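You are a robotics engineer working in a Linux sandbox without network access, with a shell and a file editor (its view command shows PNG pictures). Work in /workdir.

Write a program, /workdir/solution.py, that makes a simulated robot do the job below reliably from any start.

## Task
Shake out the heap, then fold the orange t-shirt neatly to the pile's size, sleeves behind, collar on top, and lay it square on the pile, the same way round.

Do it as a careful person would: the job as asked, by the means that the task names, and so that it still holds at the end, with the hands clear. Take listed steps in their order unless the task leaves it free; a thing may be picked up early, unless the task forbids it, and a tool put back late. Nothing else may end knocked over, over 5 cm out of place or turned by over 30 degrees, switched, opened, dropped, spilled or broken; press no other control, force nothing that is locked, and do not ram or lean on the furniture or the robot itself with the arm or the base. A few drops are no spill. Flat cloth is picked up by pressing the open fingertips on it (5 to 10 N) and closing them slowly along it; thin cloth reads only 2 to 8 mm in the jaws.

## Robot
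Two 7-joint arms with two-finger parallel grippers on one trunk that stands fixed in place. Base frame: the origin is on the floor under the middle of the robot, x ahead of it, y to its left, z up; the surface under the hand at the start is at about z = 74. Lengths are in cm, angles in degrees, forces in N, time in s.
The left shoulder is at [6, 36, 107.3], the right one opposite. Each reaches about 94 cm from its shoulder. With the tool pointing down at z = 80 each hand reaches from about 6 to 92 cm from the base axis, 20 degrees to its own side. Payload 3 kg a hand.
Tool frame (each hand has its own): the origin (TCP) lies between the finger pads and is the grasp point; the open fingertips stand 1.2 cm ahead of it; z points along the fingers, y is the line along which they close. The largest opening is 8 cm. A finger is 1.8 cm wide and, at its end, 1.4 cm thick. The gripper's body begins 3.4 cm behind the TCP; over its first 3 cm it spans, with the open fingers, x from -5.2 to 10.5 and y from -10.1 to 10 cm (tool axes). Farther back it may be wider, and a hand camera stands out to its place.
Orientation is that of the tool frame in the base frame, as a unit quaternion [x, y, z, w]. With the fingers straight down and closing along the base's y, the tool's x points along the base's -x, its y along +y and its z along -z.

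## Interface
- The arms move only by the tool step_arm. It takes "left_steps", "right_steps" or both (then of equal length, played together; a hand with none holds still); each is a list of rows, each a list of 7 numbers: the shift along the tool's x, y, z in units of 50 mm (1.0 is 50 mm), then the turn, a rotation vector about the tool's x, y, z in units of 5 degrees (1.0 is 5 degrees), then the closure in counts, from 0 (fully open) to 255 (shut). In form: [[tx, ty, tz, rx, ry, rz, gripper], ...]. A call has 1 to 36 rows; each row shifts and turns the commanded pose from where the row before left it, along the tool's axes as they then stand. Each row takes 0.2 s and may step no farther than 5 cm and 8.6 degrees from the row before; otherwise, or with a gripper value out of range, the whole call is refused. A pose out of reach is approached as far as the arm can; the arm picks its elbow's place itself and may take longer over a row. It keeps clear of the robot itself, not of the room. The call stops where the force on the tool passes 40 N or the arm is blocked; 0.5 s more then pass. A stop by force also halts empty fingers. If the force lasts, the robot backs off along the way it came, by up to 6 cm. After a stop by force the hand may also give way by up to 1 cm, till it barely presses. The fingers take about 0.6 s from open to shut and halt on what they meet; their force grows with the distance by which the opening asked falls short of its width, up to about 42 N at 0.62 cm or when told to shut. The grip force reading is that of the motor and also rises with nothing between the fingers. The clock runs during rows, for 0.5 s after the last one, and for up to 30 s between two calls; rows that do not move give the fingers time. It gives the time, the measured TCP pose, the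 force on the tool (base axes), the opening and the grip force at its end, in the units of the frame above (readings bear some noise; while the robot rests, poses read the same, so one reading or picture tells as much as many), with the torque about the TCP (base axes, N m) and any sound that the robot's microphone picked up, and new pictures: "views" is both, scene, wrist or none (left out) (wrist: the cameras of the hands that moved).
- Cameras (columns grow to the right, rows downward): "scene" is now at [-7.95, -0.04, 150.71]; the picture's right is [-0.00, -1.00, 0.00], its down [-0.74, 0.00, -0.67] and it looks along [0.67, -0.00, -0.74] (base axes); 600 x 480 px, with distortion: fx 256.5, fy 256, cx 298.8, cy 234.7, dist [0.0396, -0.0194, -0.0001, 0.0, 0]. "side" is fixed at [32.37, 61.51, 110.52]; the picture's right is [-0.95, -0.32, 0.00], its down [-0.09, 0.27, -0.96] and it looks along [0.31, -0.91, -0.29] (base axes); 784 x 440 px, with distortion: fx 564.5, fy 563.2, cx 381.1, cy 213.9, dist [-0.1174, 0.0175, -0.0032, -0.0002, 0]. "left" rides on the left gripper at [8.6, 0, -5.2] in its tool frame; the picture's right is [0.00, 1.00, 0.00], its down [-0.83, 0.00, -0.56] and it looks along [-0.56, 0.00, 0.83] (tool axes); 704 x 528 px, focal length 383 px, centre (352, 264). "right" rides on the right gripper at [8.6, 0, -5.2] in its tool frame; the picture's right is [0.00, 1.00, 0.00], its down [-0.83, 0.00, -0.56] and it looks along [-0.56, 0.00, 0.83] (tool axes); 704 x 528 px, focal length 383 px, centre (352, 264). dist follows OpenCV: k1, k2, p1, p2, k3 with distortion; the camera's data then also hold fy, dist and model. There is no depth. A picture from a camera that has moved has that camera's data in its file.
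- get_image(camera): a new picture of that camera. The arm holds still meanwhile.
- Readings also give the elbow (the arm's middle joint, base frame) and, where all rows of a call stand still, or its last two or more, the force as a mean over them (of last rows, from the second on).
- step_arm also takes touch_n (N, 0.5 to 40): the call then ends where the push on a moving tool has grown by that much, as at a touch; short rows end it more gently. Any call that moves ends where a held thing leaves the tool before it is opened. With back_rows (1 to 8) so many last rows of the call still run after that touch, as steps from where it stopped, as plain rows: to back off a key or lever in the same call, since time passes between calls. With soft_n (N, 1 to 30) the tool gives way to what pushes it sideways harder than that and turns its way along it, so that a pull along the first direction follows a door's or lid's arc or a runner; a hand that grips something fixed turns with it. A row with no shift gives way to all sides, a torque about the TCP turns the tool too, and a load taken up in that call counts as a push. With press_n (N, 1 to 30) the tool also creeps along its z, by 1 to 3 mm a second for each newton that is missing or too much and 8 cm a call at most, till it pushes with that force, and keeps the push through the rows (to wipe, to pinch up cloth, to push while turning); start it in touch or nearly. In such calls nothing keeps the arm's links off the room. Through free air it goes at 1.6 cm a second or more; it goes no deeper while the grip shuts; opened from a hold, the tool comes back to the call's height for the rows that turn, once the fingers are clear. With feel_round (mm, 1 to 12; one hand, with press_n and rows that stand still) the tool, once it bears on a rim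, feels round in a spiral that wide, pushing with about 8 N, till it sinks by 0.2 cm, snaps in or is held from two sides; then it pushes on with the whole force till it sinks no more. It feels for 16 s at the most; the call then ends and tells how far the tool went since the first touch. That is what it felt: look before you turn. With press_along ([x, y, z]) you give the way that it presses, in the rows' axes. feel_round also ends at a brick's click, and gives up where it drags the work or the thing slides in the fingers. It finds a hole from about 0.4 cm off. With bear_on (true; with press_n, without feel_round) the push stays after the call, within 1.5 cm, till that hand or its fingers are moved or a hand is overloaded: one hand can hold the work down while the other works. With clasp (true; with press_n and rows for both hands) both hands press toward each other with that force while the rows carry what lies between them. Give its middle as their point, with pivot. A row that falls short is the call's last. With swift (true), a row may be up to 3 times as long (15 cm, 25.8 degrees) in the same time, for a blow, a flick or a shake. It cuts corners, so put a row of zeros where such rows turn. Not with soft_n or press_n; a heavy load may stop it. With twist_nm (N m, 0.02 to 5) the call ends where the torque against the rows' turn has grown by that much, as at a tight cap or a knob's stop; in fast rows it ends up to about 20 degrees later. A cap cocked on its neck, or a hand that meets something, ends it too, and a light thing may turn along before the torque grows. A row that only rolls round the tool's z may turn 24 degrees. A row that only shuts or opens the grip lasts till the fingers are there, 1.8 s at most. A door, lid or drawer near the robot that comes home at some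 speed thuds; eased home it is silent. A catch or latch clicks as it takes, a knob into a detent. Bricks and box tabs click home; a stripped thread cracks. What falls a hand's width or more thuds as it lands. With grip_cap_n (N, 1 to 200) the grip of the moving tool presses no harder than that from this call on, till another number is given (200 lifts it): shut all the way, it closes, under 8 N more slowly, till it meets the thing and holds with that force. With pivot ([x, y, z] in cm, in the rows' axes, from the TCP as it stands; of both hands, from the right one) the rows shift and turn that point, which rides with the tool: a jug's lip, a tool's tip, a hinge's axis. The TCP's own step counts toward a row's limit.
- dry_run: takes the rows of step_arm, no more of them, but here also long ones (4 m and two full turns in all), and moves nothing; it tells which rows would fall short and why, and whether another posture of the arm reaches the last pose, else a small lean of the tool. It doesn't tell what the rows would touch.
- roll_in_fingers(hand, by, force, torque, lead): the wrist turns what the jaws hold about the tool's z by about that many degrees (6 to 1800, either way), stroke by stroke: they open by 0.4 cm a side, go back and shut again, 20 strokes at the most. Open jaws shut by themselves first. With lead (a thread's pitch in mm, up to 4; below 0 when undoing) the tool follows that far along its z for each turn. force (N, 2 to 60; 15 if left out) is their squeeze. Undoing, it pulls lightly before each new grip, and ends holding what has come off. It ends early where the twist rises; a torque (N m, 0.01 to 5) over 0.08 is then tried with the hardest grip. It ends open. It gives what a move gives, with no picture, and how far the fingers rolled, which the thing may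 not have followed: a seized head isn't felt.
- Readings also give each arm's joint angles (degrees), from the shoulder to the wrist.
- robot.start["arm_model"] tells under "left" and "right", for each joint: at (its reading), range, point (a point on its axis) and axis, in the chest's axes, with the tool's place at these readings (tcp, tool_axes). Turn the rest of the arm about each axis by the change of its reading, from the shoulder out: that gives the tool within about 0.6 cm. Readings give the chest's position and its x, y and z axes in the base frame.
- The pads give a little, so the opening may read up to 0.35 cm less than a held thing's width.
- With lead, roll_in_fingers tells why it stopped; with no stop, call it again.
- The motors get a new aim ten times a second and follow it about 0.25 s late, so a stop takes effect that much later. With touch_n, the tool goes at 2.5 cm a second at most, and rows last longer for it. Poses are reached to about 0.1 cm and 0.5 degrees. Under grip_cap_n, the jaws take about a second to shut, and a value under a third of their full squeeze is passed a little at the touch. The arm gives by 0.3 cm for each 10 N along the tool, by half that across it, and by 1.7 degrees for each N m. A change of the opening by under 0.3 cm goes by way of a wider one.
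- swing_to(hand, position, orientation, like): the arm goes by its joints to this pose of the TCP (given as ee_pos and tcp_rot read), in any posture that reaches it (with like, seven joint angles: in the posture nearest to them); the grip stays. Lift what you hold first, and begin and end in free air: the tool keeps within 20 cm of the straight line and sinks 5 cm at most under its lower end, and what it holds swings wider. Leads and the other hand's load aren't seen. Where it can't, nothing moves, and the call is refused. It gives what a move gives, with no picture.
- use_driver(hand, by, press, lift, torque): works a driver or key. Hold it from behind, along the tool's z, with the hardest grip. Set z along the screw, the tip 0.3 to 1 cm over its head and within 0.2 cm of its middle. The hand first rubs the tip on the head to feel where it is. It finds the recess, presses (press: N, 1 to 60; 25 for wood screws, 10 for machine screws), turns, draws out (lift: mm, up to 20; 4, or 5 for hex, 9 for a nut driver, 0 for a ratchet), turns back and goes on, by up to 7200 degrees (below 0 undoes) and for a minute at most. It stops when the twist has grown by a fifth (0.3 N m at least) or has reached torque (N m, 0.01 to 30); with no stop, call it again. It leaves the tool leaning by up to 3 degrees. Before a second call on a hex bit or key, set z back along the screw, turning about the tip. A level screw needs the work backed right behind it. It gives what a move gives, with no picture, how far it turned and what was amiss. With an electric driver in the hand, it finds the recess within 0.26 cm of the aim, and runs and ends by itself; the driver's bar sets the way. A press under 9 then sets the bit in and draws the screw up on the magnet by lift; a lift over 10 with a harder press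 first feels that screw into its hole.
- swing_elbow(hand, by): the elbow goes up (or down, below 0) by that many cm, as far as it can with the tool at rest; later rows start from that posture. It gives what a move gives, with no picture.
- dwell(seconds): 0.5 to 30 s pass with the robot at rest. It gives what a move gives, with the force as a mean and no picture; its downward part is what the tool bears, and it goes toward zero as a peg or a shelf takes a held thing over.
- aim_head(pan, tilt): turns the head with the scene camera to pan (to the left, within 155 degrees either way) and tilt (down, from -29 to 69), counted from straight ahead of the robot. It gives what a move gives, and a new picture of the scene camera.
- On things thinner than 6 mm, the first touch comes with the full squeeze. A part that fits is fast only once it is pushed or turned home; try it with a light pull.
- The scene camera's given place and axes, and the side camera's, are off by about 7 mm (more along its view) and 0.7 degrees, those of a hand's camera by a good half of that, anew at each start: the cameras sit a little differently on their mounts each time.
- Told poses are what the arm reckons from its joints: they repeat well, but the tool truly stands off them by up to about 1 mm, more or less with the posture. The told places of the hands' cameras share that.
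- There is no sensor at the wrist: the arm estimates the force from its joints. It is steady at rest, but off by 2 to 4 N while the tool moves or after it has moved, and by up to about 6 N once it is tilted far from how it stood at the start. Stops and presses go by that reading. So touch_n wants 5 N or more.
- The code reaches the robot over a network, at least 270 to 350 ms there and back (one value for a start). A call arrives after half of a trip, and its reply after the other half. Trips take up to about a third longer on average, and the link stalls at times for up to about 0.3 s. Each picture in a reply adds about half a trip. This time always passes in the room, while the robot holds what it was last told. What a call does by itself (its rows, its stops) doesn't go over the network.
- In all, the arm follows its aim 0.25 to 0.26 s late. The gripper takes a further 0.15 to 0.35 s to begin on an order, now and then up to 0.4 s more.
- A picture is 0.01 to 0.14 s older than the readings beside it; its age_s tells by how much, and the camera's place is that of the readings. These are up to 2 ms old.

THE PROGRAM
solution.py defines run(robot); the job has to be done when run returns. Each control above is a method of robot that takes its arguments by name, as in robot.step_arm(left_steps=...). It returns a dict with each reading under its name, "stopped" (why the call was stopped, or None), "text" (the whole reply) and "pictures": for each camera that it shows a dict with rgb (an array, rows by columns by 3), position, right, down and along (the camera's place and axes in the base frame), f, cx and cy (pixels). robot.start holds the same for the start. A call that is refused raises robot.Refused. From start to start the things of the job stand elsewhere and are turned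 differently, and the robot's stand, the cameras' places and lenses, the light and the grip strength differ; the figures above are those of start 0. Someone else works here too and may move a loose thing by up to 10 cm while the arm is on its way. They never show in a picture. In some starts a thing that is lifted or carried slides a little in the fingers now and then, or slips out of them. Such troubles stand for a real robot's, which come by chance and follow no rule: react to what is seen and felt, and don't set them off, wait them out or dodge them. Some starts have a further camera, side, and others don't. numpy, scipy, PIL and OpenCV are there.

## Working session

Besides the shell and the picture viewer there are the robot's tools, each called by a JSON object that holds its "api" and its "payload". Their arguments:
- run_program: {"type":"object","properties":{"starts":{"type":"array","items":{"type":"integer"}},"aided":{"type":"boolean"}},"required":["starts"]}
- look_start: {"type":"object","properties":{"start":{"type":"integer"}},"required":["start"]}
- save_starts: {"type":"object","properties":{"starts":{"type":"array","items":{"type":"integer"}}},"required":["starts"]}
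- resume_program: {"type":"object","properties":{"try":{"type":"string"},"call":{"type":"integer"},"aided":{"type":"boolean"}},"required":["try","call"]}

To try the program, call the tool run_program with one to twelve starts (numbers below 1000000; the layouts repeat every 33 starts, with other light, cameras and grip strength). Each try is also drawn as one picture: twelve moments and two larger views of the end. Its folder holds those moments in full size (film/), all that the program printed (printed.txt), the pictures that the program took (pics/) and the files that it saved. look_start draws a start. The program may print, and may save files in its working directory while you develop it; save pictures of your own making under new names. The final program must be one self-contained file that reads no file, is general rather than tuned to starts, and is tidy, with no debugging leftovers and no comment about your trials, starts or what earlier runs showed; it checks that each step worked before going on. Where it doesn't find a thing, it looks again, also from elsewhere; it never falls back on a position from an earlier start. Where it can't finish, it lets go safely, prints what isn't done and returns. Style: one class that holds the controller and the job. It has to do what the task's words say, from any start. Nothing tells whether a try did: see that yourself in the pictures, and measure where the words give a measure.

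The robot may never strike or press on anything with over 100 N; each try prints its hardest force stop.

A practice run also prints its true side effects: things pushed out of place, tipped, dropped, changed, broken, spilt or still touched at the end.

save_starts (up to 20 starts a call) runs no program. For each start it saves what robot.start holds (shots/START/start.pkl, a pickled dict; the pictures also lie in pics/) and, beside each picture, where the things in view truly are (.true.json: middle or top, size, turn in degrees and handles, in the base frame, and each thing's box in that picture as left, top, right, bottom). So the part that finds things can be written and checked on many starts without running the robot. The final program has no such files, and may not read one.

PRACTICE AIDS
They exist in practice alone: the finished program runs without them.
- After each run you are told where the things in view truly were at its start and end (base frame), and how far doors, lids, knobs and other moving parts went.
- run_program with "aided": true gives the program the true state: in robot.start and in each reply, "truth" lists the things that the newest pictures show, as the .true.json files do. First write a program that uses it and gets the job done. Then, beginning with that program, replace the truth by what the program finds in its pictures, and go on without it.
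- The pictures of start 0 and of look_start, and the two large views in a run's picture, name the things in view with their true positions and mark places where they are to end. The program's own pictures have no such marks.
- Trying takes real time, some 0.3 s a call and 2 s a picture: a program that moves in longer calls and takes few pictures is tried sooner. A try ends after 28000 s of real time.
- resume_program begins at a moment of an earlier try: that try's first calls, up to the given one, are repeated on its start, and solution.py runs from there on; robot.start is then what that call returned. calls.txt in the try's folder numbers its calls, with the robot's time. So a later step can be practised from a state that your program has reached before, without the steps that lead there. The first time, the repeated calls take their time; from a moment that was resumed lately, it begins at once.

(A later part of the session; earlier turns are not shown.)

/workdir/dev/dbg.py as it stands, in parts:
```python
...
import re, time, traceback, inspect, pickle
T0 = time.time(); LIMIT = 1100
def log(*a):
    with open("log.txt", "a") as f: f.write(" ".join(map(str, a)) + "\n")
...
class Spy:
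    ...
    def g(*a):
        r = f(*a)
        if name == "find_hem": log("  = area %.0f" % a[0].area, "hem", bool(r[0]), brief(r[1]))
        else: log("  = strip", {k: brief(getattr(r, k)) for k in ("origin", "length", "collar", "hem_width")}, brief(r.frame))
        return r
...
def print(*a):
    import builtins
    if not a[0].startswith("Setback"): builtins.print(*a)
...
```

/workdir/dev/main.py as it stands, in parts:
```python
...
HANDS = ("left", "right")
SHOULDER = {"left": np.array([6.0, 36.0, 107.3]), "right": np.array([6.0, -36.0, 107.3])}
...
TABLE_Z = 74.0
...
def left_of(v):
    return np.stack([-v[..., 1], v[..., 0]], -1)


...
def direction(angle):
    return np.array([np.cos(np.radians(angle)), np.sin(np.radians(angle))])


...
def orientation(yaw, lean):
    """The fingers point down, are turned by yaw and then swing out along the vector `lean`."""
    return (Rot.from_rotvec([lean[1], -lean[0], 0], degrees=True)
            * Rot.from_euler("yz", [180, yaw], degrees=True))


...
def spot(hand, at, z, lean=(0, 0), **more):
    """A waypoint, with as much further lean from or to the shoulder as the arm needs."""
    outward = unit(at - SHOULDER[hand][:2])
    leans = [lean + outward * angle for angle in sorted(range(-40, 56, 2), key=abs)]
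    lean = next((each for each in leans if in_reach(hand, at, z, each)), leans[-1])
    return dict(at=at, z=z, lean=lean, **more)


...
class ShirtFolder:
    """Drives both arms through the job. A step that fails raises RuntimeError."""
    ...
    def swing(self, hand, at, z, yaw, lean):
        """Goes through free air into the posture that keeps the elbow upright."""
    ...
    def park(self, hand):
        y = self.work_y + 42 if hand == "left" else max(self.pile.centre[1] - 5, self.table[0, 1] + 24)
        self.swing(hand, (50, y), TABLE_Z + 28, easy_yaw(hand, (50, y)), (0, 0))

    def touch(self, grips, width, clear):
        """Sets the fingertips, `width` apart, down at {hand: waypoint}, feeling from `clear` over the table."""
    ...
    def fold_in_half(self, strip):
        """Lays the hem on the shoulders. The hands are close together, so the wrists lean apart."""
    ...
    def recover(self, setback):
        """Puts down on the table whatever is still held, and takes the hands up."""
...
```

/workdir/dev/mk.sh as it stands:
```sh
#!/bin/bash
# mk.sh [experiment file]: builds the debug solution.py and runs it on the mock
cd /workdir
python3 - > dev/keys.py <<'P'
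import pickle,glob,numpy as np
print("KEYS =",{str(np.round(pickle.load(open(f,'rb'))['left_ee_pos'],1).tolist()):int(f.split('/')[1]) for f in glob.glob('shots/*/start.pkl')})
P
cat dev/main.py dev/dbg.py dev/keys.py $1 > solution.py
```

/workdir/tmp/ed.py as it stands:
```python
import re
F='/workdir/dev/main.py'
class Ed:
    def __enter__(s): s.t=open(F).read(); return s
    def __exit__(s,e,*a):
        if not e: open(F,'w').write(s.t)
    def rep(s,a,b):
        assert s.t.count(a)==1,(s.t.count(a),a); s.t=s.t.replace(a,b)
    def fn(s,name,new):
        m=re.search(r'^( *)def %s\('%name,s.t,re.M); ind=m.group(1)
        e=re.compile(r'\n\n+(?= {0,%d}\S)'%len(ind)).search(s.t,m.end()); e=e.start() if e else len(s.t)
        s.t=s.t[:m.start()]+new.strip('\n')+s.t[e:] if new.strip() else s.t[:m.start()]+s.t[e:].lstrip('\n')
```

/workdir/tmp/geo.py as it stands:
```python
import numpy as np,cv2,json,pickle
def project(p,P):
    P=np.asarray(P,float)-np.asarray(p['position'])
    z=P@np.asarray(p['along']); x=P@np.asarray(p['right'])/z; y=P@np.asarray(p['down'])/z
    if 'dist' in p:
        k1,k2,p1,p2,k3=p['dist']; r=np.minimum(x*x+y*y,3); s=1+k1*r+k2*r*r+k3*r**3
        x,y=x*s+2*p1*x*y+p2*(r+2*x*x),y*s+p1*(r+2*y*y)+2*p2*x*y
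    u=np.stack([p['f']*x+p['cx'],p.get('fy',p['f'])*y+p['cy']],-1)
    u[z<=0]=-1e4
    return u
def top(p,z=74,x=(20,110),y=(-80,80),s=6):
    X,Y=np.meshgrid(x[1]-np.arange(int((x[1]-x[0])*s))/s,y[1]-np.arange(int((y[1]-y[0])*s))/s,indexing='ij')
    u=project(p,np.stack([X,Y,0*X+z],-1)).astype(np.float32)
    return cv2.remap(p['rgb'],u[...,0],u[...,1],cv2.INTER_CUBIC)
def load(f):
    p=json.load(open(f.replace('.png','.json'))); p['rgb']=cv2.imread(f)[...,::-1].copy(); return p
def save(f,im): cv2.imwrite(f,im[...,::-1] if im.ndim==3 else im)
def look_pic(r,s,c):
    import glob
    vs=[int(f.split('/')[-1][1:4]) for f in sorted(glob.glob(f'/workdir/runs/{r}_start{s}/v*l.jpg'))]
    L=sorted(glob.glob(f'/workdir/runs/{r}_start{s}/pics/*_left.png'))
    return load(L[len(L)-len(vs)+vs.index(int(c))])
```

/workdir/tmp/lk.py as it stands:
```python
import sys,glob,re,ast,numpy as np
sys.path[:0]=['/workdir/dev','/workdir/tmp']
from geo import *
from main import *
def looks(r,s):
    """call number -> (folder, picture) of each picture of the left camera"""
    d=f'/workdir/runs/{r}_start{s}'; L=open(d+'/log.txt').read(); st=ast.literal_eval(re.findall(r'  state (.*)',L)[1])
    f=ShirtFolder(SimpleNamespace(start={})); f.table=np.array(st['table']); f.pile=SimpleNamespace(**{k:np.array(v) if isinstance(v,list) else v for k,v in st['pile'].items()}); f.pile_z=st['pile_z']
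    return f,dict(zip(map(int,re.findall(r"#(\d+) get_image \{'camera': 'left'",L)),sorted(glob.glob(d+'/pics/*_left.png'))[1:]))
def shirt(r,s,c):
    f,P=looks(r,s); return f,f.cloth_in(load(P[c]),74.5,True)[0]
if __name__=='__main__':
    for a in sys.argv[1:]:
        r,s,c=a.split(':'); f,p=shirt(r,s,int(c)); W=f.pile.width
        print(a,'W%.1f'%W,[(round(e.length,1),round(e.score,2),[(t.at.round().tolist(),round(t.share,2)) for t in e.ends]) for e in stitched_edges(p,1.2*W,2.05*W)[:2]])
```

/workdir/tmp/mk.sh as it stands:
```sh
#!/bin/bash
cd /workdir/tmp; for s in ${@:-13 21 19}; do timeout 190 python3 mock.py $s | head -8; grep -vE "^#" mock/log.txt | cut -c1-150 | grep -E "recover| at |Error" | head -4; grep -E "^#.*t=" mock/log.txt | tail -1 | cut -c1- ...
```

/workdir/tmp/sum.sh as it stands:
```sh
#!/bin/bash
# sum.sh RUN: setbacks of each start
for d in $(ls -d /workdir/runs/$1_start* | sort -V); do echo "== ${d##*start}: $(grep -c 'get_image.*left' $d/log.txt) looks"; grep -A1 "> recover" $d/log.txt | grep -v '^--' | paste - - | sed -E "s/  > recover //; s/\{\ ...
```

```bash
cd /workdir; cp dev/main.py solution.py; for s in 7 19; do grep -v "\] swing" runs/036_start$s/log.txt | sed -E 's/ F\[[^]]*\] g[^ ]*//g' | cut -c1-330; done
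```

```text
start 7
CASE 2 13.0 12 17 89
DRY every row is in reach ['stopped', 'text', 'every row is in reach', 'truth', 'pictures']
#3 [6s t=9.6] spy | l [55.4, 1.9, 78.5] e[29, 24, 127] | r [42.4, 2.2, 78.7] e[23, -22, 132] 
#4 [7s t=11.2] experiment | l [60.4, 11.9, 90.4] e[25, 29, 133] | r [42.5, -7.9, 90.5] e[13, -31, 139] 
CASE 2 12.0 12 17 89
DRY every row is in reach 
#7 [14s t=23.6] spy | l [54.4, 1.8, 78.5] e[32, 30, 126] | r [42.2, 1.9, 78.5] e[22, -22, 132] 
#8 [15s t=25.2] experiment | l [59.4, 11.8, 90.5] e[27, 35, 132] | r [42.2, -8.1, 90.5] e[12, -31, 139] 
CASE 2 11.0 12 17 89
DRY every row is in reach 
#11 [22s t=38.1] spy | l [53.1, 2.0, 78.4] e[34, 36, 123] | r [42.4, 2.1, 78.6] e[23, -22, 132] 
#12 [24s t=39.8] experiment | l [58.1, 12.0, 90.5] e[29, 41, 130] | r [42.4, -8.0, 90.6] e[12, -31, 139] 
CASE 2 11 14 19 89
DRY every row is in reach 
#15 [30s t=51.8] spy | l [53.4, 1.9, 78.5] e[31, 28, 127] | r [42.3, 2.0, 78.5] e[23, -22, 132] 
#16 [31s t=53.5] experiment | l [58.4, 11.9, 90.5] e[26, 33, 133] | r [42.3, -8.0, 90.5] e[12, -31, 139] 
CASE 7.6 13.0 12 17 83
DRY every row is in reach 
#19 [38s t=66.5] spy | l [55.3, 6.0, 78.5] e[33, 34, 126] | r [42.3, 7.6, 78.5] e[22, -19, 130] 
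#20 [39s t=68.0] experiment | l [60.3, 16.1, 90.5] e[28, 39, 132] | r [42.3, -2.4, 90.4] e[14, -28, 138] 
CASE 7.6 13.0 12 17 97
DRY every row is in reach 
#23 [45s t=79.5] spy | l [55.5, 9.3, 78.4] e[27, 24, 129] | r [42.4, 7.6, 78.6] e[22, -19, 130] 
#24 [46s t=81.1] experiment | l [60.4, 19.2, 90.4] e[24, 30, 134] | r [42.4, -2.4, 90.5] e[14, -29, 138] 
start 19
CASE 7.6 13.0 12 17 89
DRY every row is in reach ['stopped', 'text', 'every row is in reach', 'truth', 'pictures']
#3 [6s t=11.2] spy | l [55.4, 7.2, 78.6] e[29, 27, 129] | r [42.2, 7.5, 78.5] e[11, -11, 128] 
#4 [7s t=12.9] experiment | l [60.4, 17.4, 90.5] e[25, 32, 134] | r [42.2, -2.5, 90.5] e[9, -24, 137] 
CASE 7.6 13.0 14 19 89
DRY every row is in reach 
#7 [15s t=24.8] spy | l [55.3, 7.3, 78.5] e[28, 24, 128] | r [42.2, 7.6, 78.4] e[22, -19, 130] 
#8 [16s t=26.4] experiment | l [60.4, 17.4, 90.6] e[25, 29, 133] | r [42.2, -2.5, 90.4] e[14, -29, 138] 
CASE 7.6 12.0 14 19 89
DRY every row is in reach 
#11 [22s t=38.5] spy | l [54.4, 7.3, 78.4] e[27, 24, 129] | r [42.3, 7.5, 78.4] e[22, -19, 130] 
#12 [24s t=40.3] experiment | l [59.4, 17.3, 90.5] e[24, 29, 134] | r [42.3, -2.5, 90.4] e[14, -29, 138] 
CASE 7.6 12.0 16 21 89
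DRY every row is in reach 
#15 [29s t=52.2] spy | l [54.3, 7.4, 78.5] e[27, 24, 129] | r [42.2, 7.6, 78.7] e[22, -19, 130] 
#16 [30s t=53.9] experiment | l [59.2, 17.5, 90.4] e[24, 29, 133] | r [42.3, -2.3, 90.6] e[14, -29, 138] 
CASE 10 11.0 16 21 89
DRY every row is in reach 
#19 [36s t=66.1] spy | l [53.5, 9.8, 78.4] e[27, 25, 130] | r [42.3, 10.0, 78.5] e[22, -18, 129] 
#20 [38s t=67.8] experiment | l [58.4, 19.9, 90.5] e[24, 30, 134] | r [42.3, -0.0, 90.5] e[15, -28, 138] 
CASE 10 11.0 18 23 89
DRY every row is in reach 
#23 [44s t=80.0] spy | l [53.4, 9.9, 78.5] e[27, 24, 129] | r [42.3, 10.1, 78.5] e[22, -18, 129] 
#24 [45s t=81.8] experiment | l [58.3, 19.8, 90.6] e[24, 29, 134] | r [42.4, -0.0, 90.5] e[15, -28, 138] 
```

```bash
cd /workdir/tmp; cat > t21.py <<'P'
from lk import *
def reach(hand,at,z,lean):
    fingers = orientation(0, lean).apply([0, 0, 1]); flange = np.r_[at, z] - 20.7 * fingers - SHOULDER[hand]
    return np.hypot(flange @ fingers, np.linalg.norm(np.cross(flange, fingers)) - 8.8)
for at in ((55.5,7),(55.5,-5),(55.5,-15),(59,-15),(61,-17)):
    print(at,[round(reach('left',np.array(at),75.3,np.array([-l,-5.])),1) for l in (12,14,16,18)])
P
python3 t21.py; grep -h "> pinch" ../runs/034_start7/log.txt | grep -- "-12\.\|-11\.9" | cut -c1-220
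```

```text
(55.5, 7) [np.float64(52.6), np.float64(53.3), np.float64(53.9), np.float64(54.6)]
(55.5, -5) [np.float64(58.8), np.float64(59.4), np.float64(60.0), np.float64(60.6)]
(55.5, -15) [np.float64(65.1), np.float64(65.6), np.float64(66.2), np.float64(66.7)]
(59, -15) [np.float64(67.7), np.float64(68.2), np.float64(68.8), np.float64(69.3)]
(61, -17) [np.float64(70.4), np.float64(71.0), np.float64(71.5), np.float64(72.1)]
  > pinch [{'left': {'at': [57.96, -13.94], 'yaw': -180.0, 'lean': [-12.0, -5.0]}, 'right': {'at': [44.79, -13.94], 'yaw': 0.0, 'lean': [17.0, -5.0]}}] {}
  > pinch [{'left': {'at': [57.84, -15.22], 'yaw': -179.54, 'lean': [-11.96, -5.1]}, 'right': {'at': [44.78, -15.33], 'yaw': 0.46, 'lean': [17.04, -4.86]}}] {}
```

```bash
cd /workdir/tmp; cp ../dev/main.py ../dev/main_v35.py; python3 - <<'P'
from ed import Ed
with Ed() as e:
    e.rep('''        apart = {"left": -12 * away, "right": 17 * away}
        self.pinch({hand: dict(at=at[hand], yaw=yaw[hand], lean=apart[hand] - 5 * way) for hand in HANDS})
''','''        apart = {"left": -17 * away, "right": 17 * away}
        self.pinch({hand: spot(hand, at[hand], TABLE_Z + 1, apart[hand] - 5 * way, yaw=yaw[hand]) for hand in HANDS})
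''')
    e.rep('''        """Sets the fingertips, `width` apart, down at {hand: waypoint}, feeling from `clear` over the table."""
''','''        """Sets the fingertips, `width` apart, down at {hand: waypoint}, feeling from `clear` over the table.

        Two hands come together in a move of its own, so that the elbows make way far from the wall.
        """
''')
    e.rep('''        self.move({hand: dict(grip, z=TABLE_Z + clear + 7, opening=width) for hand, grip in grips.items()},
                  {hand: dict(z=TABLE_Z + clear) for hand in grips})
''','''        above = {hand: dict(grip, z=TABLE_Z + clear + 7, opening=width) for hand, grip in grips.items()}
        if len(grips) == 2:
            self.move({hand: dict(above[hand], by=(0, aside, 2)) for hand, aside in zip(HANDS, (8, -8))})
        self.move(above, {hand: dict(z=TABLE_Z + clear) for hand in grips})
''')
P
cd ..; cat > dev/x8.py <<'P'
def experiment(robot, no):
    global LIMIT; LIMIT = 3000
    f = ShirtFolder(robot)
    f.table = np.array([[29.7,-55],[110,73.9]]); f.pile = SimpleNamespace(centre=np.array([61.8,-18.4]),width=18.9,length=22.5,axis=np.array([1.,0])); f.near_x=40; f.pile_z=79.1
    cases = {21:[(39.9,6.4,18.06,89.2,None),(39.9,9,16.5,86,None),(39.9,6.4,18.06,89.2,12),(39.9,6.4,17,89.2,12)],
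             9:[(39.9,6.4,17,84,None),(43,3,17,89,None),(39.9,6.4,18.06,89.2,12),(39.9,2,16,89.2,10)],
             7:[(43,-16,19,90,None),(45,-17,19.5,93,None),(41,-15,17,86,None),(39.9,6.4,18.06,89.2,12)]}.get(no)
    move=f.move
    def mv(*legs,**o):
        if "touch_n" not in o: move(*legs,**o)
    f.move=mv; f.check_hold=lambda h:None
    for k,(x,y,w,hd,l) in enumerate(cases):
        f.park("right"); f.swing("left", np.array([57,21.6])-4.2*direction(90), TABLE_Z+44, -90, 34*direction(90))
        way=direction(hd); away=-left_of(way)
        log("CASE",x,y,w,hd,l)
        def pinch(g):
            if l: g["left"]["lean"]=-l*away-5*way
            f.touch(g,4,4.5)
        f.pinch=pinch
        try: f.fold_in_half(SimpleNamespace(axes=np.array([way,away]),origin=np.array([x,y]),hem_width=w,length=44))
        except RuntimeError as e: log("ERR",e); f.recover(e)
P
bash dev/mk.sh dev/x8.py
```

```text
(no output)
```

{"api": "run_program", "payload": {"starts": [7,9,21], "aided": true}}

```text
start 7: the program ran to its end; ended at 91 s after 24 calls; force stops 0; side effects: none; picture: runs/037_start7/film.png
truly, at the start (base frame, cm): orange painting t-shirt middle [70.6, -18.7, 76.2], its own corners (two of the hem, then the upper outer ends) [[65.4, -20.7, 74.3], [71.0, -18.2, 74.2], [73.5, -25.1, 74.1], [67.0, -7.0, 74.2]], the middle of its top edge [75.4, -15.5, 74.2], 22% lying open; folded orange t-shirt middle [68.0, -48.9, 78.1], turned -61.0 degrees; folded orange t-shirt middle [68.6, -48.4, 76.0], turned -63.0 degrees; shirt pile board middle [68.3, -48.2, 74.5], turned -62.0 degrees
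truly, at the end (base frame, cm): orange painting t-shirt middle [70.6, -18.7, 76.2], its own corners (two of the hem, then the upper outer ends) [[65.4, -20.7, 74.3], [71.0, -18.2, 74.2], [73.5, -25.1, 74.1], [67.0, -7.0, 74.2]], the middle of its top edge [75.4, -15.5, 74.2], 22% lying open

start 9: the program ran to its end; ended at 100 s after 27 calls; force stops 0; side effects: none; picture: runs/037_start9/film.png
truly, at the start (base frame, cm): orange painting t-shirt middle [58.0, 10.5, 76.2], its own corners (two of the hem, then the upper outer ends) [[53.4, 7.4, 74.3], [58.3, 11.2, 74.2], [62.2, 4.9, 74.1], [51.9, 21.2, 74.2]], the middle of its top edge [62.0, 14.7, 74.2], 22% lying open; folded orange t-shirt middle [59.3, -26.7, 78.1], turned -94.0 degrees; folded orange t-shirt middle [60.3, -26.8, 76.0], turned -97.0 degrees; shirt pile board middle [59.9, -26.2, 74.5], turned -96.0 degrees
truly, at the end (base frame, cm): orange painting t-shirt middle [57.9, 10.5, 75.9], its own corners (two of the hem, then the upper outer ends) [[53.3, 7.4, 74.2], [58.3, 11.2, 74.2], [62.2, 4.9, 74.1], [51.9, 21.2, 74.1]], the middle of its top edge [62.0, 14.8, 74.2], 22% lying open; folded orange t-shirt middle [59.3, -26.7, 78.1], turned -94.0 degrees; folded orange t-shirt middle [60.3, -26.8, 76.0], turned -97.0 degrees; shirt pile board middle [59.9, -26.2, 74.5], turned -96.0 degrees

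start 21: the program ran to its end; ended at 94 s after 24 calls; force stops 0; side effects: none; picture: runs/037_start21/film.png
truly, at the start (base frame, cm): orange painting t-shirt middle [61.0, 9.7, 76.2], its own corners (two of the hem, then the upper outer ends) [[56.1, 7.0, 74.3], [61.3, 10.3, 74.2], [64.7, 3.8, 74.1], [55.6, 20.8, 74.1]], the middle of its top edge [65.2, 13.6, 74.2], 22% lying open; folded orange t-shirt middle [61.3, -17.8, 78.1], turned -111.0 degrees; folded orange t-shirt middle [62.2, -17.4, 76.0], turned -114.0 degrees; shirt pile board middle [61.9, -17.5, 74.5], turned -112.0 degrees
truly, at the end (base frame, cm): orange painting t-shirt middle [61.0, 9.7, 76.2], its own corners (two of the hem, then the upper outer ends) [[56.1, 7.0, 74.3], [61.3, 10.3, 74.2], [64.7, 3.8, 74.1], [55.6, 20.8, 74.1]], the middle of its top edge [65.2, 13.6, 74.2], 22% lying open; folded orange t-shirt middle [61.3, -17.8, 78.1], turned -111.0 degrees; folded orange t-shirt middle [62.2, -17.4, 76.0], turned -114.0 degrees; shirt pile board middle [61.9, -17.5, 74.5], turned -112.0 degrees
```

```bash
cd /workdir; cp dev/main.py solution.py; for s in 7 9 21; do grep -v "\] swing\|truth" runs/037_start$s/log.txt | sed -E 's/ F\[[^]]*\] g[^ ]*//g' | cut -c1-230; done
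```

```text
start 7
CASE 43 -16 19 90 None
#3 [6s t=8.7] mv | l [59.5, -6.7, 87.4] e[29, 21, 125] | r [45.5, -22.8, 87.5] e[14, -34, 139] 
#4 [8s t=10.4] mv | l [59.5, -14.7, 78.5] e[31, 16, 114] | r [45.5, -14.7, 78.5] e[24, -31, 134] 
#5 [12s t=15.5] mv | l [59.5, 18.8, 78.6] e[31, 32, 128] | r [45.6, 18.8, 78.5] e[28, -18, 124] 
#6 [16s t=20.1] mv | l [69.4, 28.7, 92.1] e[27, 32, 132] | r [55.6, 8.7, 92.0] e[29, -27, 129] 
CASE 45 -17 19.5 93 None
#9 [24s t=30.9] mv | l [62.0, -7.0, 87.5] e[29, 21, 125] | r [47.4, -23.7, 87.6] e[15, -34, 139] 
#10 [26s t=32.5] mv | l [61.9, -14.9, 78.6] e[32, 17, 114] | r [47.5, -15.6, 78.5] e[25, -30, 133] 
#11 [30s t=37.5] mv | l [60.2, 18.6, 78.3] e[31, 32, 128] | r [45.6, 17.9, 78.3] e[27, -18, 125] 
#12 [34s t=42.7] mv | l [70.0, 28.7, 92.1] e[27, 32, 132] | r [55.7, 7.8, 92.0] e[28, -27, 129] 
CASE 41 -15 17 86 None
#15 [43s t=53.3] mv | l [55.6, -6.8, 87.4] e[27, 21, 127] | r [43.6, -21.9, 87.5] e[12, -34, 139] 
#16 [45s t=55.7] mv | l [55.6, -14.7, 78.5] e[30, 16, 118] | r [43.6, -14.0, 78.4] e[24, -32, 134] 
#17 [47s t=60.6] mv | l [58.0, 18.7, 78.5] e[30, 31, 129] | r [46.0, 19.5, 78.4] e[28, -18, 123] 
#18 [50s t=65.8] mv | l [67.9, 28.8, 92.0] e[26, 32, 133] | r [56.0, 9.5, 91.9] e[30, -27, 128] 
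CASE 39.9 6.4 18.06 89.2 12
#21 [57s t=77.7] mv | l [55.4, 15.4, 87.5] e[23, 28, 134] | r [42.3, -0.5, 87.6] e[17, -27, 137] 
#22 [58s t=79.4] mv | l [55.5, 7.4, 78.4] e[27, 23, 129] | r [42.5, 7.5, 78.5] e[24, -20, 130] 
#23 [63s t=85.2] mv | l [55.7, 26.0, 78.6] e[29, 31, 130] | r [42.6, 26.2, 78.7] e[25, -13, 122] 
#24 [68s t=90.4] mv | l [65.8, 35.9, 92.0] e[24, 33, 134] | r [52.6, 16.2, 92.0] e[28, -22, 127] 
start 9
CASE 39.9 6.4 17 84 None
#3 [8s t=8.8] mv | l [54.4, 14.2, 87.5] e[23, 28, 134] | r [42.4, -0.6, 87.6] e[17, -27, 137] 
#4 [11s t=10.5] mv | l [54.4, 6.0, 78.6] e[27, 22, 128] | r [42.4, 7.3, 78.5] e[24, -20, 130] 
#5 [24s t=16.3] mv | l [56.4, 24.6, 78.5] e[29, 31, 130] | r [44.5, 25.8, 78.7] e[25, -13, 121] 
#6 [29s t=22.7] mv | l [66.4, 34.6, 92.1] e[25, 42, 133] | r [54.4, 15.8, 91.9] e[28, -22, 126] 
CASE 43 3 17 89 None
#9 [36s t=34.6] mv | l [57.6, 12.0, 87.5] e[25, 27, 132] | r [45.5, -3.8, 87.6] e[18, -28, 137] 
#10 [39s t=36.3] mv | l [57.6, 3.9, 78.5] e[29, 22, 126] | r [45.5, 4.2, 78.5] e[24, -22, 130] 
#11 [46s t=42.0] mv | l [57.9, 24.7, 78.5] e[30, 32, 129] | r [45.9, 24.9, 78.5] e[25, -14, 121] 
#12 [48s t=47.1] mv | l [67.8, 34.9, 92.0] e[26, 33, 133] | r [55.8, 14.9, 92.0] e[28, -22, 126] 
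CASE 39.9 6.4 18.06 89.2 12
#15 [54s t=59.0] mv | l [55.4, 15.3, 87.4] e[22, 28, 134] | r [42.4, -0.4, 87.6] e[18, -27, 137] 
#16 [61s t=61.4] mv | l [55.5, 7.4, 78.7] e[27, 23, 129] | r [42.5, 7.6, 78.5] e[24, -20, 130] 
#17 [70s t=67.1] mv | l [55.6, 26.0, 78.4] e[29, 32, 130] | r [42.7, 26.2, 78.5] e[25, -13, 122] 
#18 [73s t=71.9] mv | l [65.7, 36.0, 92.0] e[24, 33, 134] | r [52.6, 16.1, 92.0] e[28, -22, 127] 
CASE 39.9 2 16 89.2 10
#21 [80s t=83.2] mv | l [53.4, 11.2, 87.4] e[21, 27, 135] | r [42.4, -4.9, 87.5] e[16, -29, 138] 
#22 [83s t=85.8] mv | l [53.4, 2.8, 78.6] e[20, 13, 126] | r [42.3, 3.2, 78.6] e[24, -22, 131] 
#23 [89s t=88.6] mv | l [53.2, -4.8, 85.9] e[20, 13, 126] | r [42.4, -4.1, 85.6] e[18, -29, 137] 
    NOTE right hand out of reach, approached as far as the arm can: row 6 (row 6: the arm would meet the other arm; short by 0.7 cm and 0.0 degrees)
ERR a hand did not get to its place
  > recover ['a hand did not get to its place'] {}
    at ['experiment', 'fold_in_half', 'mv', 'move'] | ['right hand out of reach, approached as far as the arm can: row 6 (row 6: the arm would meet the other arm; short by 0.7 cm and 0.0 degrees)']
#24 [91s t=91.2] mv | r [42.4, -4.1, 86.1] e[12, -23, 137] 
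#25 [93s t=95.1] mv | r [42.4, -4.1, 86.4] e[6, -17, 134] 
    NOTE right hand out of reach, approached as far as the arm can: row 8 (row 8: the arm would meet the other arm; short by 1.7 cm and 0.0 degrees)
#26 [95s t=96.2] mv | l [53.3, -4.7, 86.5] e[19, 13, 126] 
#27 [97s t=100.1] mv | l [63.2, -4.7, 93.4] e[21, 13, 125] 
start 21
CASE 39.9 6.4 18.06 89.2 None
#3 [5s t=8.5] mv | l [55.4, 15.3, 87.4] e[24, 28, 134] | r [42.4, -0.5, 87.6] e[17, -27, 137] 
#4 [8s t=10.2] mv | l [55.6, 7.4, 78.6] e[28, 23, 128] | r [42.3, 7.6, 78.5] e[24, -20, 130] 
#5 [16s t=16.0] mv | l [55.7, 26.0, 78.4] e[29, 31, 130] | r [42.6, 26.2, 78.5] e[25, -13, 122] 
#6 [19s t=20.7] mv | l [65.8, 36.0, 92.1] e[24, 33, 134] | r [52.6, 16.1, 91.9] e[28, -22, 127] 
CASE 39.9 9 16.5 86 None
#9 [25s t=31.9] mv | l [53.8, 17.1, 87.5] e[23, 28, 134] | r [42.5, 2.0, 87.5] e[18, -26, 136] 
#10 [28s t=33.7] mv | l [53.9, 9.3, 78.5] e[27, 24, 129] | r [42.5, 10.0, 78.5] e[23, -19, 129] 
#11 [36s t=39.6] mv | l [55.3, 27.8, 78.6] e[28, 31, 130] | r [43.7, 28.5, 78.5] e[24, -12, 120] 
#12 [42s t=45.8] mv | l [65.3, 37.7, 92.0] e[24, 46, 133] | r [53.7, 18.5, 92.0] e[28, -20, 125] 
CASE 39.9 6.4 18.06 89.2 12
#15 [49s t=56.9] mv | l [55.5, 15.2, 87.5] e[23, 28, 134] | r [42.3, -0.4, 87.6] e[18, -27, 137] 
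#16 [52s t=58.7] mv | l [55.5, 7.5, 78.4] e[27, 23, 129] | r [42.4, 7.6, 78.6] e[24, -20, 130] 
#17 [61s t=64.5] mv | l [55.8, 26.0, 78.6] e[29, 31, 130] | r [42.8, 26.2, 78.5] e[25, -13, 122] 
#18 [66s t=69.8] mv | l [65.7, 36.1, 92.1] e[24, 33, 134] | r [52.8, 16.1, 92.0] e[28, -22, 127] 
CASE 39.9 6.4 17 89.2 12
#21 [75s t=81.0] mv | l [54.4, 15.5, 87.5] e[22, 28, 135] | r [42.3, -0.4, 87.4] e[18, -27, 136] 
#22 [79s t=83.4] mv | l [54.4, 7.4, 78.5] e[26, 23, 129] | r [42.4, 7.6, 78.5] e[24, -20, 130] 
#23 [84s t=89.3] mv | l [54.7, 26.0, 78.5] e[28, 31, 131] | r [42.7, 26.2, 78.7] e[25, -13, 122] 
#24 [87s t=93.9] mv | l [64.7, 36.1, 92.0] e[24, 33, 135] | r [52.7, 16.1, 91.9] e[28, -22, 127] 
```

```bash
cd /workdir; sed -i 's/LIMIT = 1100/LIMIT = 2000/' dev/dbg.py; bash dev/mk.sh; awk 'length>120' dev/main.py
```

```text
(no output)
```

{"api": "run_program", "payload": {"starts": [124,125,126,127,128,129,130,131,103,138,141,153]}}

```text
start 124: the program ran to its end; ended at 493 s after 165 calls; force stops 0; side effects: none; picture: runs/038_start124/film.png
truly, at the start (base frame, cm): orange painting t-shirt middle [68.8, 0.2, 76.2], its own corners (two of the hem, then the upper outer ends) [[64.1, -2.7, 74.3], [69.1, 0.9, 74.2], [72.8, -5.5, 74.1], [63.1, 11.1, 74.2]], the middle of its top edge [72.9, 4.3, 74.2], 22% lying open; folded orange t-shirt middle [61.4, -35.0, 78.1], turned -97.0 degrees; folded orange t-shirt middle [62.4, -35.4, 76.0], turned -100.0 degrees; shirt pile board middle [61.9, -34.6, 74.5], turned -99.0 degrees
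truly, at the end (base frame, cm): orange painting t-shirt middle [60.2, -34.8, 80.2], its own corners (two of the hem, then the upper outer ends) [[70.3, -31.5, 80.1], [69.9, -39.6, 79.7], [64.6, -29.2, 80.6], [61.6, -39.4, 80.0]], the middle of its top edge [72.2, -36.1, 79.3], 28% lying open; folded orange t-shirt middle [61.4, -35.0, 78.1], turned -97.0 degrees; folded orange t-shirt middle [62.4, -35.4, 76.0], turned -100.0 degrees; shirt pile board middle [61.9, -34.6, 74.5], turned -99.0 degrees

start 125: the program ran to its end; ended at 481 s after 166 calls; force stops 2, the hardest at 40 N; side effects: none; picture: runs/038_start125/film.png
truly, at the start (base frame, cm): orange painting t-shirt middle [61.0, 5.6, 76.2], its own corners (two of the hem, then the upper outer ends) [[56.0, 3.2, 74.3], [61.4, 6.2, 74.2], [64.3, -0.6, 74.1], [56.5, 17.0, 74.2]], the middle of its top edge [65.5, 9.1, 74.2], 22% lying open; folded orange t-shirt middle [58.4, -31.5, 78.1], turned -83.0 degrees; folded orange t-shirt middle [59.6, -30.6, 76.0], turned -86.0 degrees; shirt pile board middle [58.9, -31.0, 74.5], turned -84.0 degrees
truly, at the end (base frame, cm): orange painting t-shirt middle [56.5, -31.6, 80.4], its own corners (two of the hem, then the upper outer ends) [[65.4, -26.7, 79.7], [66.2, -32.5, 79.3], [60.0, -25.2, 81.1], [59.5, -36.8, 80.3]], the middle of its top edge [68.7, -30.3, 79.3], 27% lying open; folded orange t-shirt middle [58.4, -31.5, 78.1], turned -83.0 degrees; folded orange t-shirt middle [59.6, -30.6, 76.0], turned -86.0 degrees; shirt pile board middle [58.9, -31.0, 74.5], turned -84.0 degrees

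start 126: the program ran to its end; ended at 477 s after 165 calls; force stops 0; side effects: none; picture: runs/038_start126/film.png
truly, at the start (base frame, cm): orange painting t-shirt middle [65.8, 4.7, 76.2], its own corners (two of the hem, then the upper outer ends) [[60.7, 2.6, 74.3], [66.3, 5.3, 74.2], [68.7, -1.7, 74.1], [62.0, 16.4, 74.2]], the middle of its top edge [70.6, 8.0, 74.2], 22% lying open; folded orange t-shirt middle [58.3, -28.5, 78.1], turned -115.0 degrees; folded orange t-shirt middle [59.2, -28.0, 76.0], turned -118.0 degrees; shirt pile board middle [59.0, -28.3, 74.5], turned -116.0 degrees
truly, at the end (base frame, cm): orange painting t-shirt middle [57.0, -27.7, 80.4], its own corners (two of the hem, then the upper outer ends) [[66.8, -26.9, 80.0], [65.0, -35.7, 79.4], [62.1, -24.0, 80.7], [57.3, -32.7, 80.4]], the middle of its top edge [68.8, -31.7, 79.3], 29% lying open; folded orange t-shirt middle [58.3, -28.5, 78.1], turned -115.0 degrees; folded orange t-shirt middle [59.2, -28.0, 76.0], turned -118.0 degrees; shirt pile board middle [59.0, -28.3, 74.5], turned -116.0 degrees

start 127: the program ran to its end; ended at 454 s after 151 calls; force stops 0; side effects: none; picture: runs/038_start127/film.png
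truly, at the start (base frame, cm): orange painting t-shirt middle [66.5, 2.0, 76.2], its own corners (two of the hem, then the upper outer ends) [[61.4, -0.3, 74.3], [66.9, 2.6, 74.2], [69.7, -4.2, 74.1], [62.2, 13.5, 74.2]], the middle of its top edge [71.1, 5.5, 74.2], 22% lying open; folded orange t-shirt middle [58.8, -35.9, 78.1], turned -83.0 degrees; folded orange t-shirt middle [60.0, -35.0, 76.0], turned -86.0 degrees; shirt pile board middle [59.3, -35.4, 74.5], turned -85.0 degrees
truly, at the end (base frame, cm): orange painting t-shirt middle [57.5, -35.1, 80.4], its own corners (two of the hem, then the upper outer ends) [[66.6, -26.7, 79.7], [65.3, -40.9, 79.8], [61.7, -29.3, 81.3], [59.4, -39.2, 80.6]], the middle of its top edge [68.8, -31.8, 79.3], 29% lying open; folded orange t-shirt middle [58.8, -35.9, 78.1], turned -83.0 degrees; folded orange t-shirt middle [60.0, -35.0, 76.0], turned -86.0 degrees; shirt pile board middle [59.3, -35.4, 74.5], turned -85.0 degrees

start 128: the program ran to its end; ended at 506 s after 172 calls; force stops 0; side effects: none; picture: runs/038_start128/film.png
truly, at the start (base frame, cm): orange painting t-shirt middle [66.8, -9.0, 76.2], its own corners (two of the hem, then the upper outer ends) [[61.8, -11.4, 74.3], [67.2, -8.4, 74.2], [70.1, -15.2, 74.1], [62.3, 2.5, 74.2]], the middle of its top edge [71.3, -5.5, 74.2], 22% lying open; folded orange t-shirt middle [68.5, -48.6, 78.1], turned -84.0 degrees; folded orange t-shirt middle [69.7, -47.8, 76.0], turned -87.0 degrees; shirt pile board middle [68.9, -48.0, 74.5], turned -86.0 degrees
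truly, at the end (base frame, cm): orange painting t-shirt middle [66.3, -48.4, 80.5], its own corners (two of the hem, then the upper outer ends) [[74.8, -42.2, 80.1], [73.0, -50.5, 79.5], [70.3, -41.9, 80.8], [67.7, -52.8, 80.6]], the middle of its top edge [79.1, -46.8, 79.3], 28% lying open; folded orange t-shirt middle [68.4, -48.6, 78.1], turned -84.0 degrees; folded orange t-shirt middle [69.6, -47.8, 76.0], turned -87.0 degrees; shirt pile board middle [68.9, -48.0, 74.5], turned -86.0 degrees

start 129: the program ran to its end; ended at 511 s after 173 calls; force stops 0; side effects: none; picture: runs/038_start129/film.png
truly, at the start (base frame, cm): orange painting t-shirt middle [62.3, -0.5, 76.2], its own corners (two of the hem, then the upper outer ends) [[57.1, -2.4, 74.3], [62.7, 0.0, 74.2], [65.0, -7.0, 74.1], [59.0, 11.3, 74.2]], the middle of its top edge [67.2, 2.5, 74.2], 22% lying open; folded orange t-shirt middle [59.3, -34.0, 78.1], turned -89.0 degrees; folded orange t-shirt middle [60.3, -33.7, 76.0], turned -92.0 degrees; shirt pile board middle [59.8, -33.5, 74.5], turned -91.0 degrees
truly, at the end (base frame, cm): orange painting t-shirt middle [57.8, -33.8, 80.4], its own corners (two of the hem, then the upper outer ends) [[66.3, -32.2, 79.9], [66.6, -40.5, 79.3], [60.6, -27.8, 80.7], [62.2, -38.8, 80.4]], the middle of its top edge [69.7, -33.3, 79.3], 27% lying open; folded orange t-shirt middle [59.3, -34.0, 78.1], turned -89.0 degrees; folded orange t-shirt middle [60.3, -33.6, 76.0], turned -92.0 degrees; shirt pile board middle [59.8, -33.5, 74.5], turned -91.0 degrees

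start 130: the program ran to its end; ended at 588 s after 200 calls; force stops 0; side effects: none; picture: runs/038_start130/film.png
truly, at the start (base frame, cm): orange painting t-shirt middle [64.3, 6.9, 76.2], its own corners (two of the hem, then the upper outer ends) [[59.2, 4.6, 74.3], [64.7, 7.5, 74.2], [67.5, 0.7, 74.1], [59.9, 18.4, 74.2]], the middle of its top edge [68.9, 10.4, 74.2], 22% lying open; folded orange t-shirt middle [59.0, -24.1, 78.1], turned -63.0 degrees; folded orange t-shirt middle [59.7, -23.6, 76.0], turned -66.0 degrees; shirt pile board middle [59.3, -23.4, 74.5], turned -65.0 degrees
truly, at the end (base frame, cm): orange painting t-shirt middle [58.0, -24.4, 80.4], its own corners (two of the hem, then the upper outer ends) [[66.0, -16.7, 79.8], [67.0, -23.8, 79.8], [60.0, -17.4, 80.6], [61.4, -28.7, 80.0]], the middle of its top edge [68.8, -19.2, 79.3], 27% lying open; folded orange t-shirt middle [59.1, -24.1, 78.1], turned -63.0 degrees; folded orange t-shirt middle [59.7, -23.6, 76.0], turned -66.0 degrees; shirt pile board middle [59.3, -23.4, 74.5], turned -65.0 degrees

start 131: the program ran to its end; ended at 478 s after 165 calls; force stops 0; side effects: none; picture: runs/038_start131/film.png
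truly, at the start (base frame, cm): orange painting t-shirt middle [59.2, 5.4, 76.2], its own corners (two of the hem, then the upper outer ends) [[54.6, 2.4, 74.3], [59.5, 6.1, 74.2], [63.3, -0.2, 74.1], [53.2, 16.2, 74.2]], the middle of its top edge [63.2, 9.6, 74.2], 22% lying open; folded orange t-shirt middle [61.8, -27.2, 78.1], turned -71.0 degrees; folded orange t-shirt middle [62.7, -26.2, 76.0], turned -73.0 degrees; shirt pile board middle [62.2, -26.6, 74.5], turned -72.0 degrees
truly, at the end (base frame, cm): orange painting t-shirt middle [60.2, -26.9, 80.4], its own corners (two of the hem, then the upper outer ends) [[67.6, -22.1, 80.2], [70.8, -26.6, 79.3], [61.2, -19.7, 81.9], [64.2, -31.5, 80.0]], the middle of its top edge [72.0, -23.5, 79.3], 27% lying open; folded orange t-shirt middle [61.8, -27.2, 78.1], turned -71.0 degrees; folded orange t-shirt middle [62.7, -26.2, 76.0], turned -73.0 degrees; shirt pile board middle [62.2, -26.6, 74.5], turned -72.0 degrees

start 103: the program ran to its end; ended at 642 s after 219 calls; force stops 1, the hardest at 40 N; side effects: none; picture: runs/038_start103/film.png
truly, at the start (base frame, cm): orange painting t-shirt middle [58.6, 9.6, 76.2], its own corners (two of the hem, then the upper outer ends) [[53.4, 7.6, 74.3], [59.0, 10.1, 74.2], [61.5, 3.2, 74.1], [54.9, 21.3, 74.2]], the middle of its top edge [63.4, 12.8, 74.2], 22% lying open; folded orange t-shirt middle [55.9, -24.5, 78.1], turned -95.0 degrees; folded orange t-shirt middle [56.9, -24.6, 76.0], turned -97.0 degrees; shirt pile board middle [56.5, -24.1, 74.5], turned -96.0 degrees
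truly, at the end (base frame, cm): orange painting t-shirt middle [54.6, -24.0, 80.3], its own corners (two of the hem, then the upper outer ends) [[63.9, -21.1, 79.6], [64.2, -27.4, 79.3], [59.1, -17.8, 81.3], [57.1, -29.6, 80.1]], the middle of its top edge [66.7, -25.7, 79.3], 27% lying open; folded orange t-shirt middle [55.9, -24.5, 78.1], turned -95.0 degrees; folded orange t-shirt middle [56.9, -24.6, 76.0], turned -97.0 degrees; shirt pile board middle [56.5, -24.1, 74.5], turned -96.0 degrees

start 138: the program ran to its end; ended at 488 s after 168 calls; force stops 0; side effects: none; picture: runs/038_start138/film.png
truly, at the start (base frame, cm): orange painting t-shirt middle [69.1, 10.4, 76.2], its own corners (two of the hem, then the upper outer ends) [[63.8, 8.9, 74.3], [69.6, 10.9, 74.2], [71.4, 3.8, 74.1], [66.6, 22.4, 74.2]], the middle of its top edge [74.2, 13.1, 74.2], 22% lying open; folded orange t-shirt middle [68.0, -22.6, 78.1], turned -60.0 degrees; folded orange t-shirt middle [68.6, -22.2, 76.0], turned -63.0 degrees; shirt pile board middle [68.2, -22.0, 74.5], turned -61.0 degrees
truly, at the end (base frame, cm): orange painting t-shirt middle [66.4, -22.8, 80.4], its own corners (two of the hem, then the upper outer ends) [[73.4, -15.7, 80.0], [75.5, -19.4, 80.2], [66.7, -15.2, 81.4], [70.8, -26.5, 80.2]], the middle of its top edge [76.7, -16.7, 79.3], 27% lying open; folded orange t-shirt middle [68.0, -22.6, 78.1], turned -60.0 degrees; folded orange t-shirt middle [68.6, -22.2, 76.0], turned -63.0 degrees; shirt pile board middle [68.2, -22.0, 74.5], turned -61.0 degrees

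start 141: the program ran to its end; ended at 476 s after 154 calls; force stops 0; side effects: none; picture: runs/038_start141/film.png
truly, at the start (base frame, cm): orange painting t-shirt middle [58.0, 10.5, 76.2], its own corners (two of the hem, then the upper outer ends) [[53.4, 7.4, 74.3], [58.3, 11.2, 74.2], [62.2, 4.9, 74.1], [51.9, 21.2, 74.2]], the middle of its top edge [62.0, 14.7, 74.2], 22% lying open; folded orange t-shirt middle [59.3, -26.7, 78.1], turned -94.0 degrees; folded orange t-shirt middle [60.3, -26.8, 76.0], turned -97.0 degrees; shirt pile board middle [59.9, -26.2, 74.5], turned -96.0 degrees
truly, at the end (base frame, cm): orange painting t-shirt middle [57.5, -26.5, 80.4], its own corners (two of the hem, then the upper outer ends) [[65.3, -21.1, 80.2], [64.3, -31.5, 79.6], [63.1, -22.3, 80.9], [59.0, -32.5, 81.1]], the middle of its top edge [70.4, -27.0, 79.3], 29% lying open; folded orange t-shirt middle [59.3, -26.6, 78.1], turned -94.0 degrees; folded orange t-shirt middle [60.3, -26.8, 76.0], turned -97.0 degrees; shirt pile board middle [59.9, -26.2, 74.5], turned -96.0 degrees

start 153: the program ran to its end; ended at 490 s after 164 calls; force stops 0; side effects: none; picture: runs/038_start153/film.png
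truly, at the start (base frame, cm): orange painting t-shirt middle [61.0, 9.7, 76.2], its own corners (two of the hem, then the upper outer ends) [[56.1, 6.9, 74.3], [61.3, 10.3, 74.2], [64.7, 3.8, 74.1], [55.6, 20.8, 74.1]], the middle of its top edge [65.2, 13.6, 74.2], 22% lying open; folded orange t-shirt middle [61.2, -17.8, 78.1], turned -111.0 degrees; folded orange t-shirt middle [62.2, -17.4, 76.0], turned -114.0 degrees; shirt pile board middle [61.9, -17.6, 74.5], turned -112.0 degrees
truly, at the end (base frame, cm): orange painting t-shirt middle [60.4, -17.4, 80.4], its own corners (two of the hem, then the upper outer ends) [[70.4, -18.3, 80.2], [69.3, -22.9, 80.0], [66.3, -12.9, 81.0], [60.3, -22.0, 80.0]], the middle of its top edge [71.8, -21.3, 79.3], 27% lying open; folded orange t-shirt middle [61.3, -17.8, 78.1], turned -111.0 degrees; folded orange t-shirt middle [62.2, -17.4, 76.0], turned -114.0 degrees; shirt pile board middle [61.9, -17.6, 74.5], turned -112.0 degrees
```

```bash
cd /workdir; cp dev/main.py solution.py; bash tmp/sum.sh 038; grep -H "NOTE" runs/038_*/log.txt | sed 's/runs.038_//; s/.log.txt: *NOTE//' | cut -c1-200 | grep -v "pressed with\|went .* along" | awk '{k=$0; gsub(/[0-9.]+/,"N",k); if(c[k]++<2) print}' | head -40; cd tmp; python3 cfin.py 038
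```

```text
== 103: 14 looks
== 124: 11 looks
== 125: 11 looks
== 126: 11 looks
== 127: 10 looks
== 128: 11 looks
== 129: 11 looks
== 130: 12 looks
== 131: 11 looks
== 138: 11 looks
== 141: 10 looks
== 153: 11 looks
038_start103 6 pile 22.5 x 18.7 shirt 23.2 x 18.4 off [ 0.  -0.1] rot -1.5 fill 0.92 edges [ 0.4  0.   0.5 -0.3]
038_start124 6 pile 22.5 x 18.8 shirt 23.4 x 18.8 off [ 0.3 -0.1] rot 0.5 fill 0.92 edges [ 0.2  0.3  0.8 -0.1]
038_start125 6 pile 22.5 x 18.7 shirt 23.5 x 18.5 off [-0.5 -0.2] rot -0.5 fill 0.93 edges [ 1.1  0.2 -0.  -0.2]
038_start126 6 pile 22.8 x 19.7 shirt 23.9 x 19.8 off [0.1 0. ] rot 4.2 fill 0.91 edges [0.7 0.7 0.9 0.1]
038_start127 6 pile 22.7 x 19.0 shirt 23.6 x 20.0 off [0.2 0.7] rot 1.4 fill 0.90 edges [ 0.2 -0.1  0.8  1.1]
038_start128 7 pile 22.6 x 18.8 shirt 23.9 x 20.1 off [-0.3  0.2] rot -0.4 fill 0.86 edges [1.  0.5 0.4 1. ]
038_start129 7 pile 22.8 x 18.9 shirt 23.6 x 19.3 off [-0.2 -0. ] rot 0.9 fill 0.90 edges [0.6 0.2 0.3 0.3]
038_start130 6 pile 22.5 x 18.7 shirt 23.4 x 18.9 off [ 0.3 -0.2] rot -2.9 fill 0.90 edges [0.3 0.1 0.6 0.4]
038_start131 6 pile 22.5 x 18.8 shirt 23.3 x 18.1 off [-0.1  0.2] rot -0.8 fill 0.93 edges [ 0.5 -0.6  0.3 -0.2]
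038_start138 6 pile 22.1 x 18.4 shirt 22.7 x 18.4 off [-0.1 -0. ] rot 0.4 fill 0.92 edges [ 0.4  0.1  0.4 -0.1]
038_start141 6 pile 22.3 x 18.5 shirt 24.1 x 19.0 off [-0.1 -0. ] rot -1.1 fill 0.90 edges [1.1 0.2 0.9 0.6]
038_start153 6 pile 22.3 x 19.3 shirt 23.4 x 18.9 off [0.5 0.2] rot 0.5 fill 0.91 edges [ 0.  -0.4  1.2  0. ]
```

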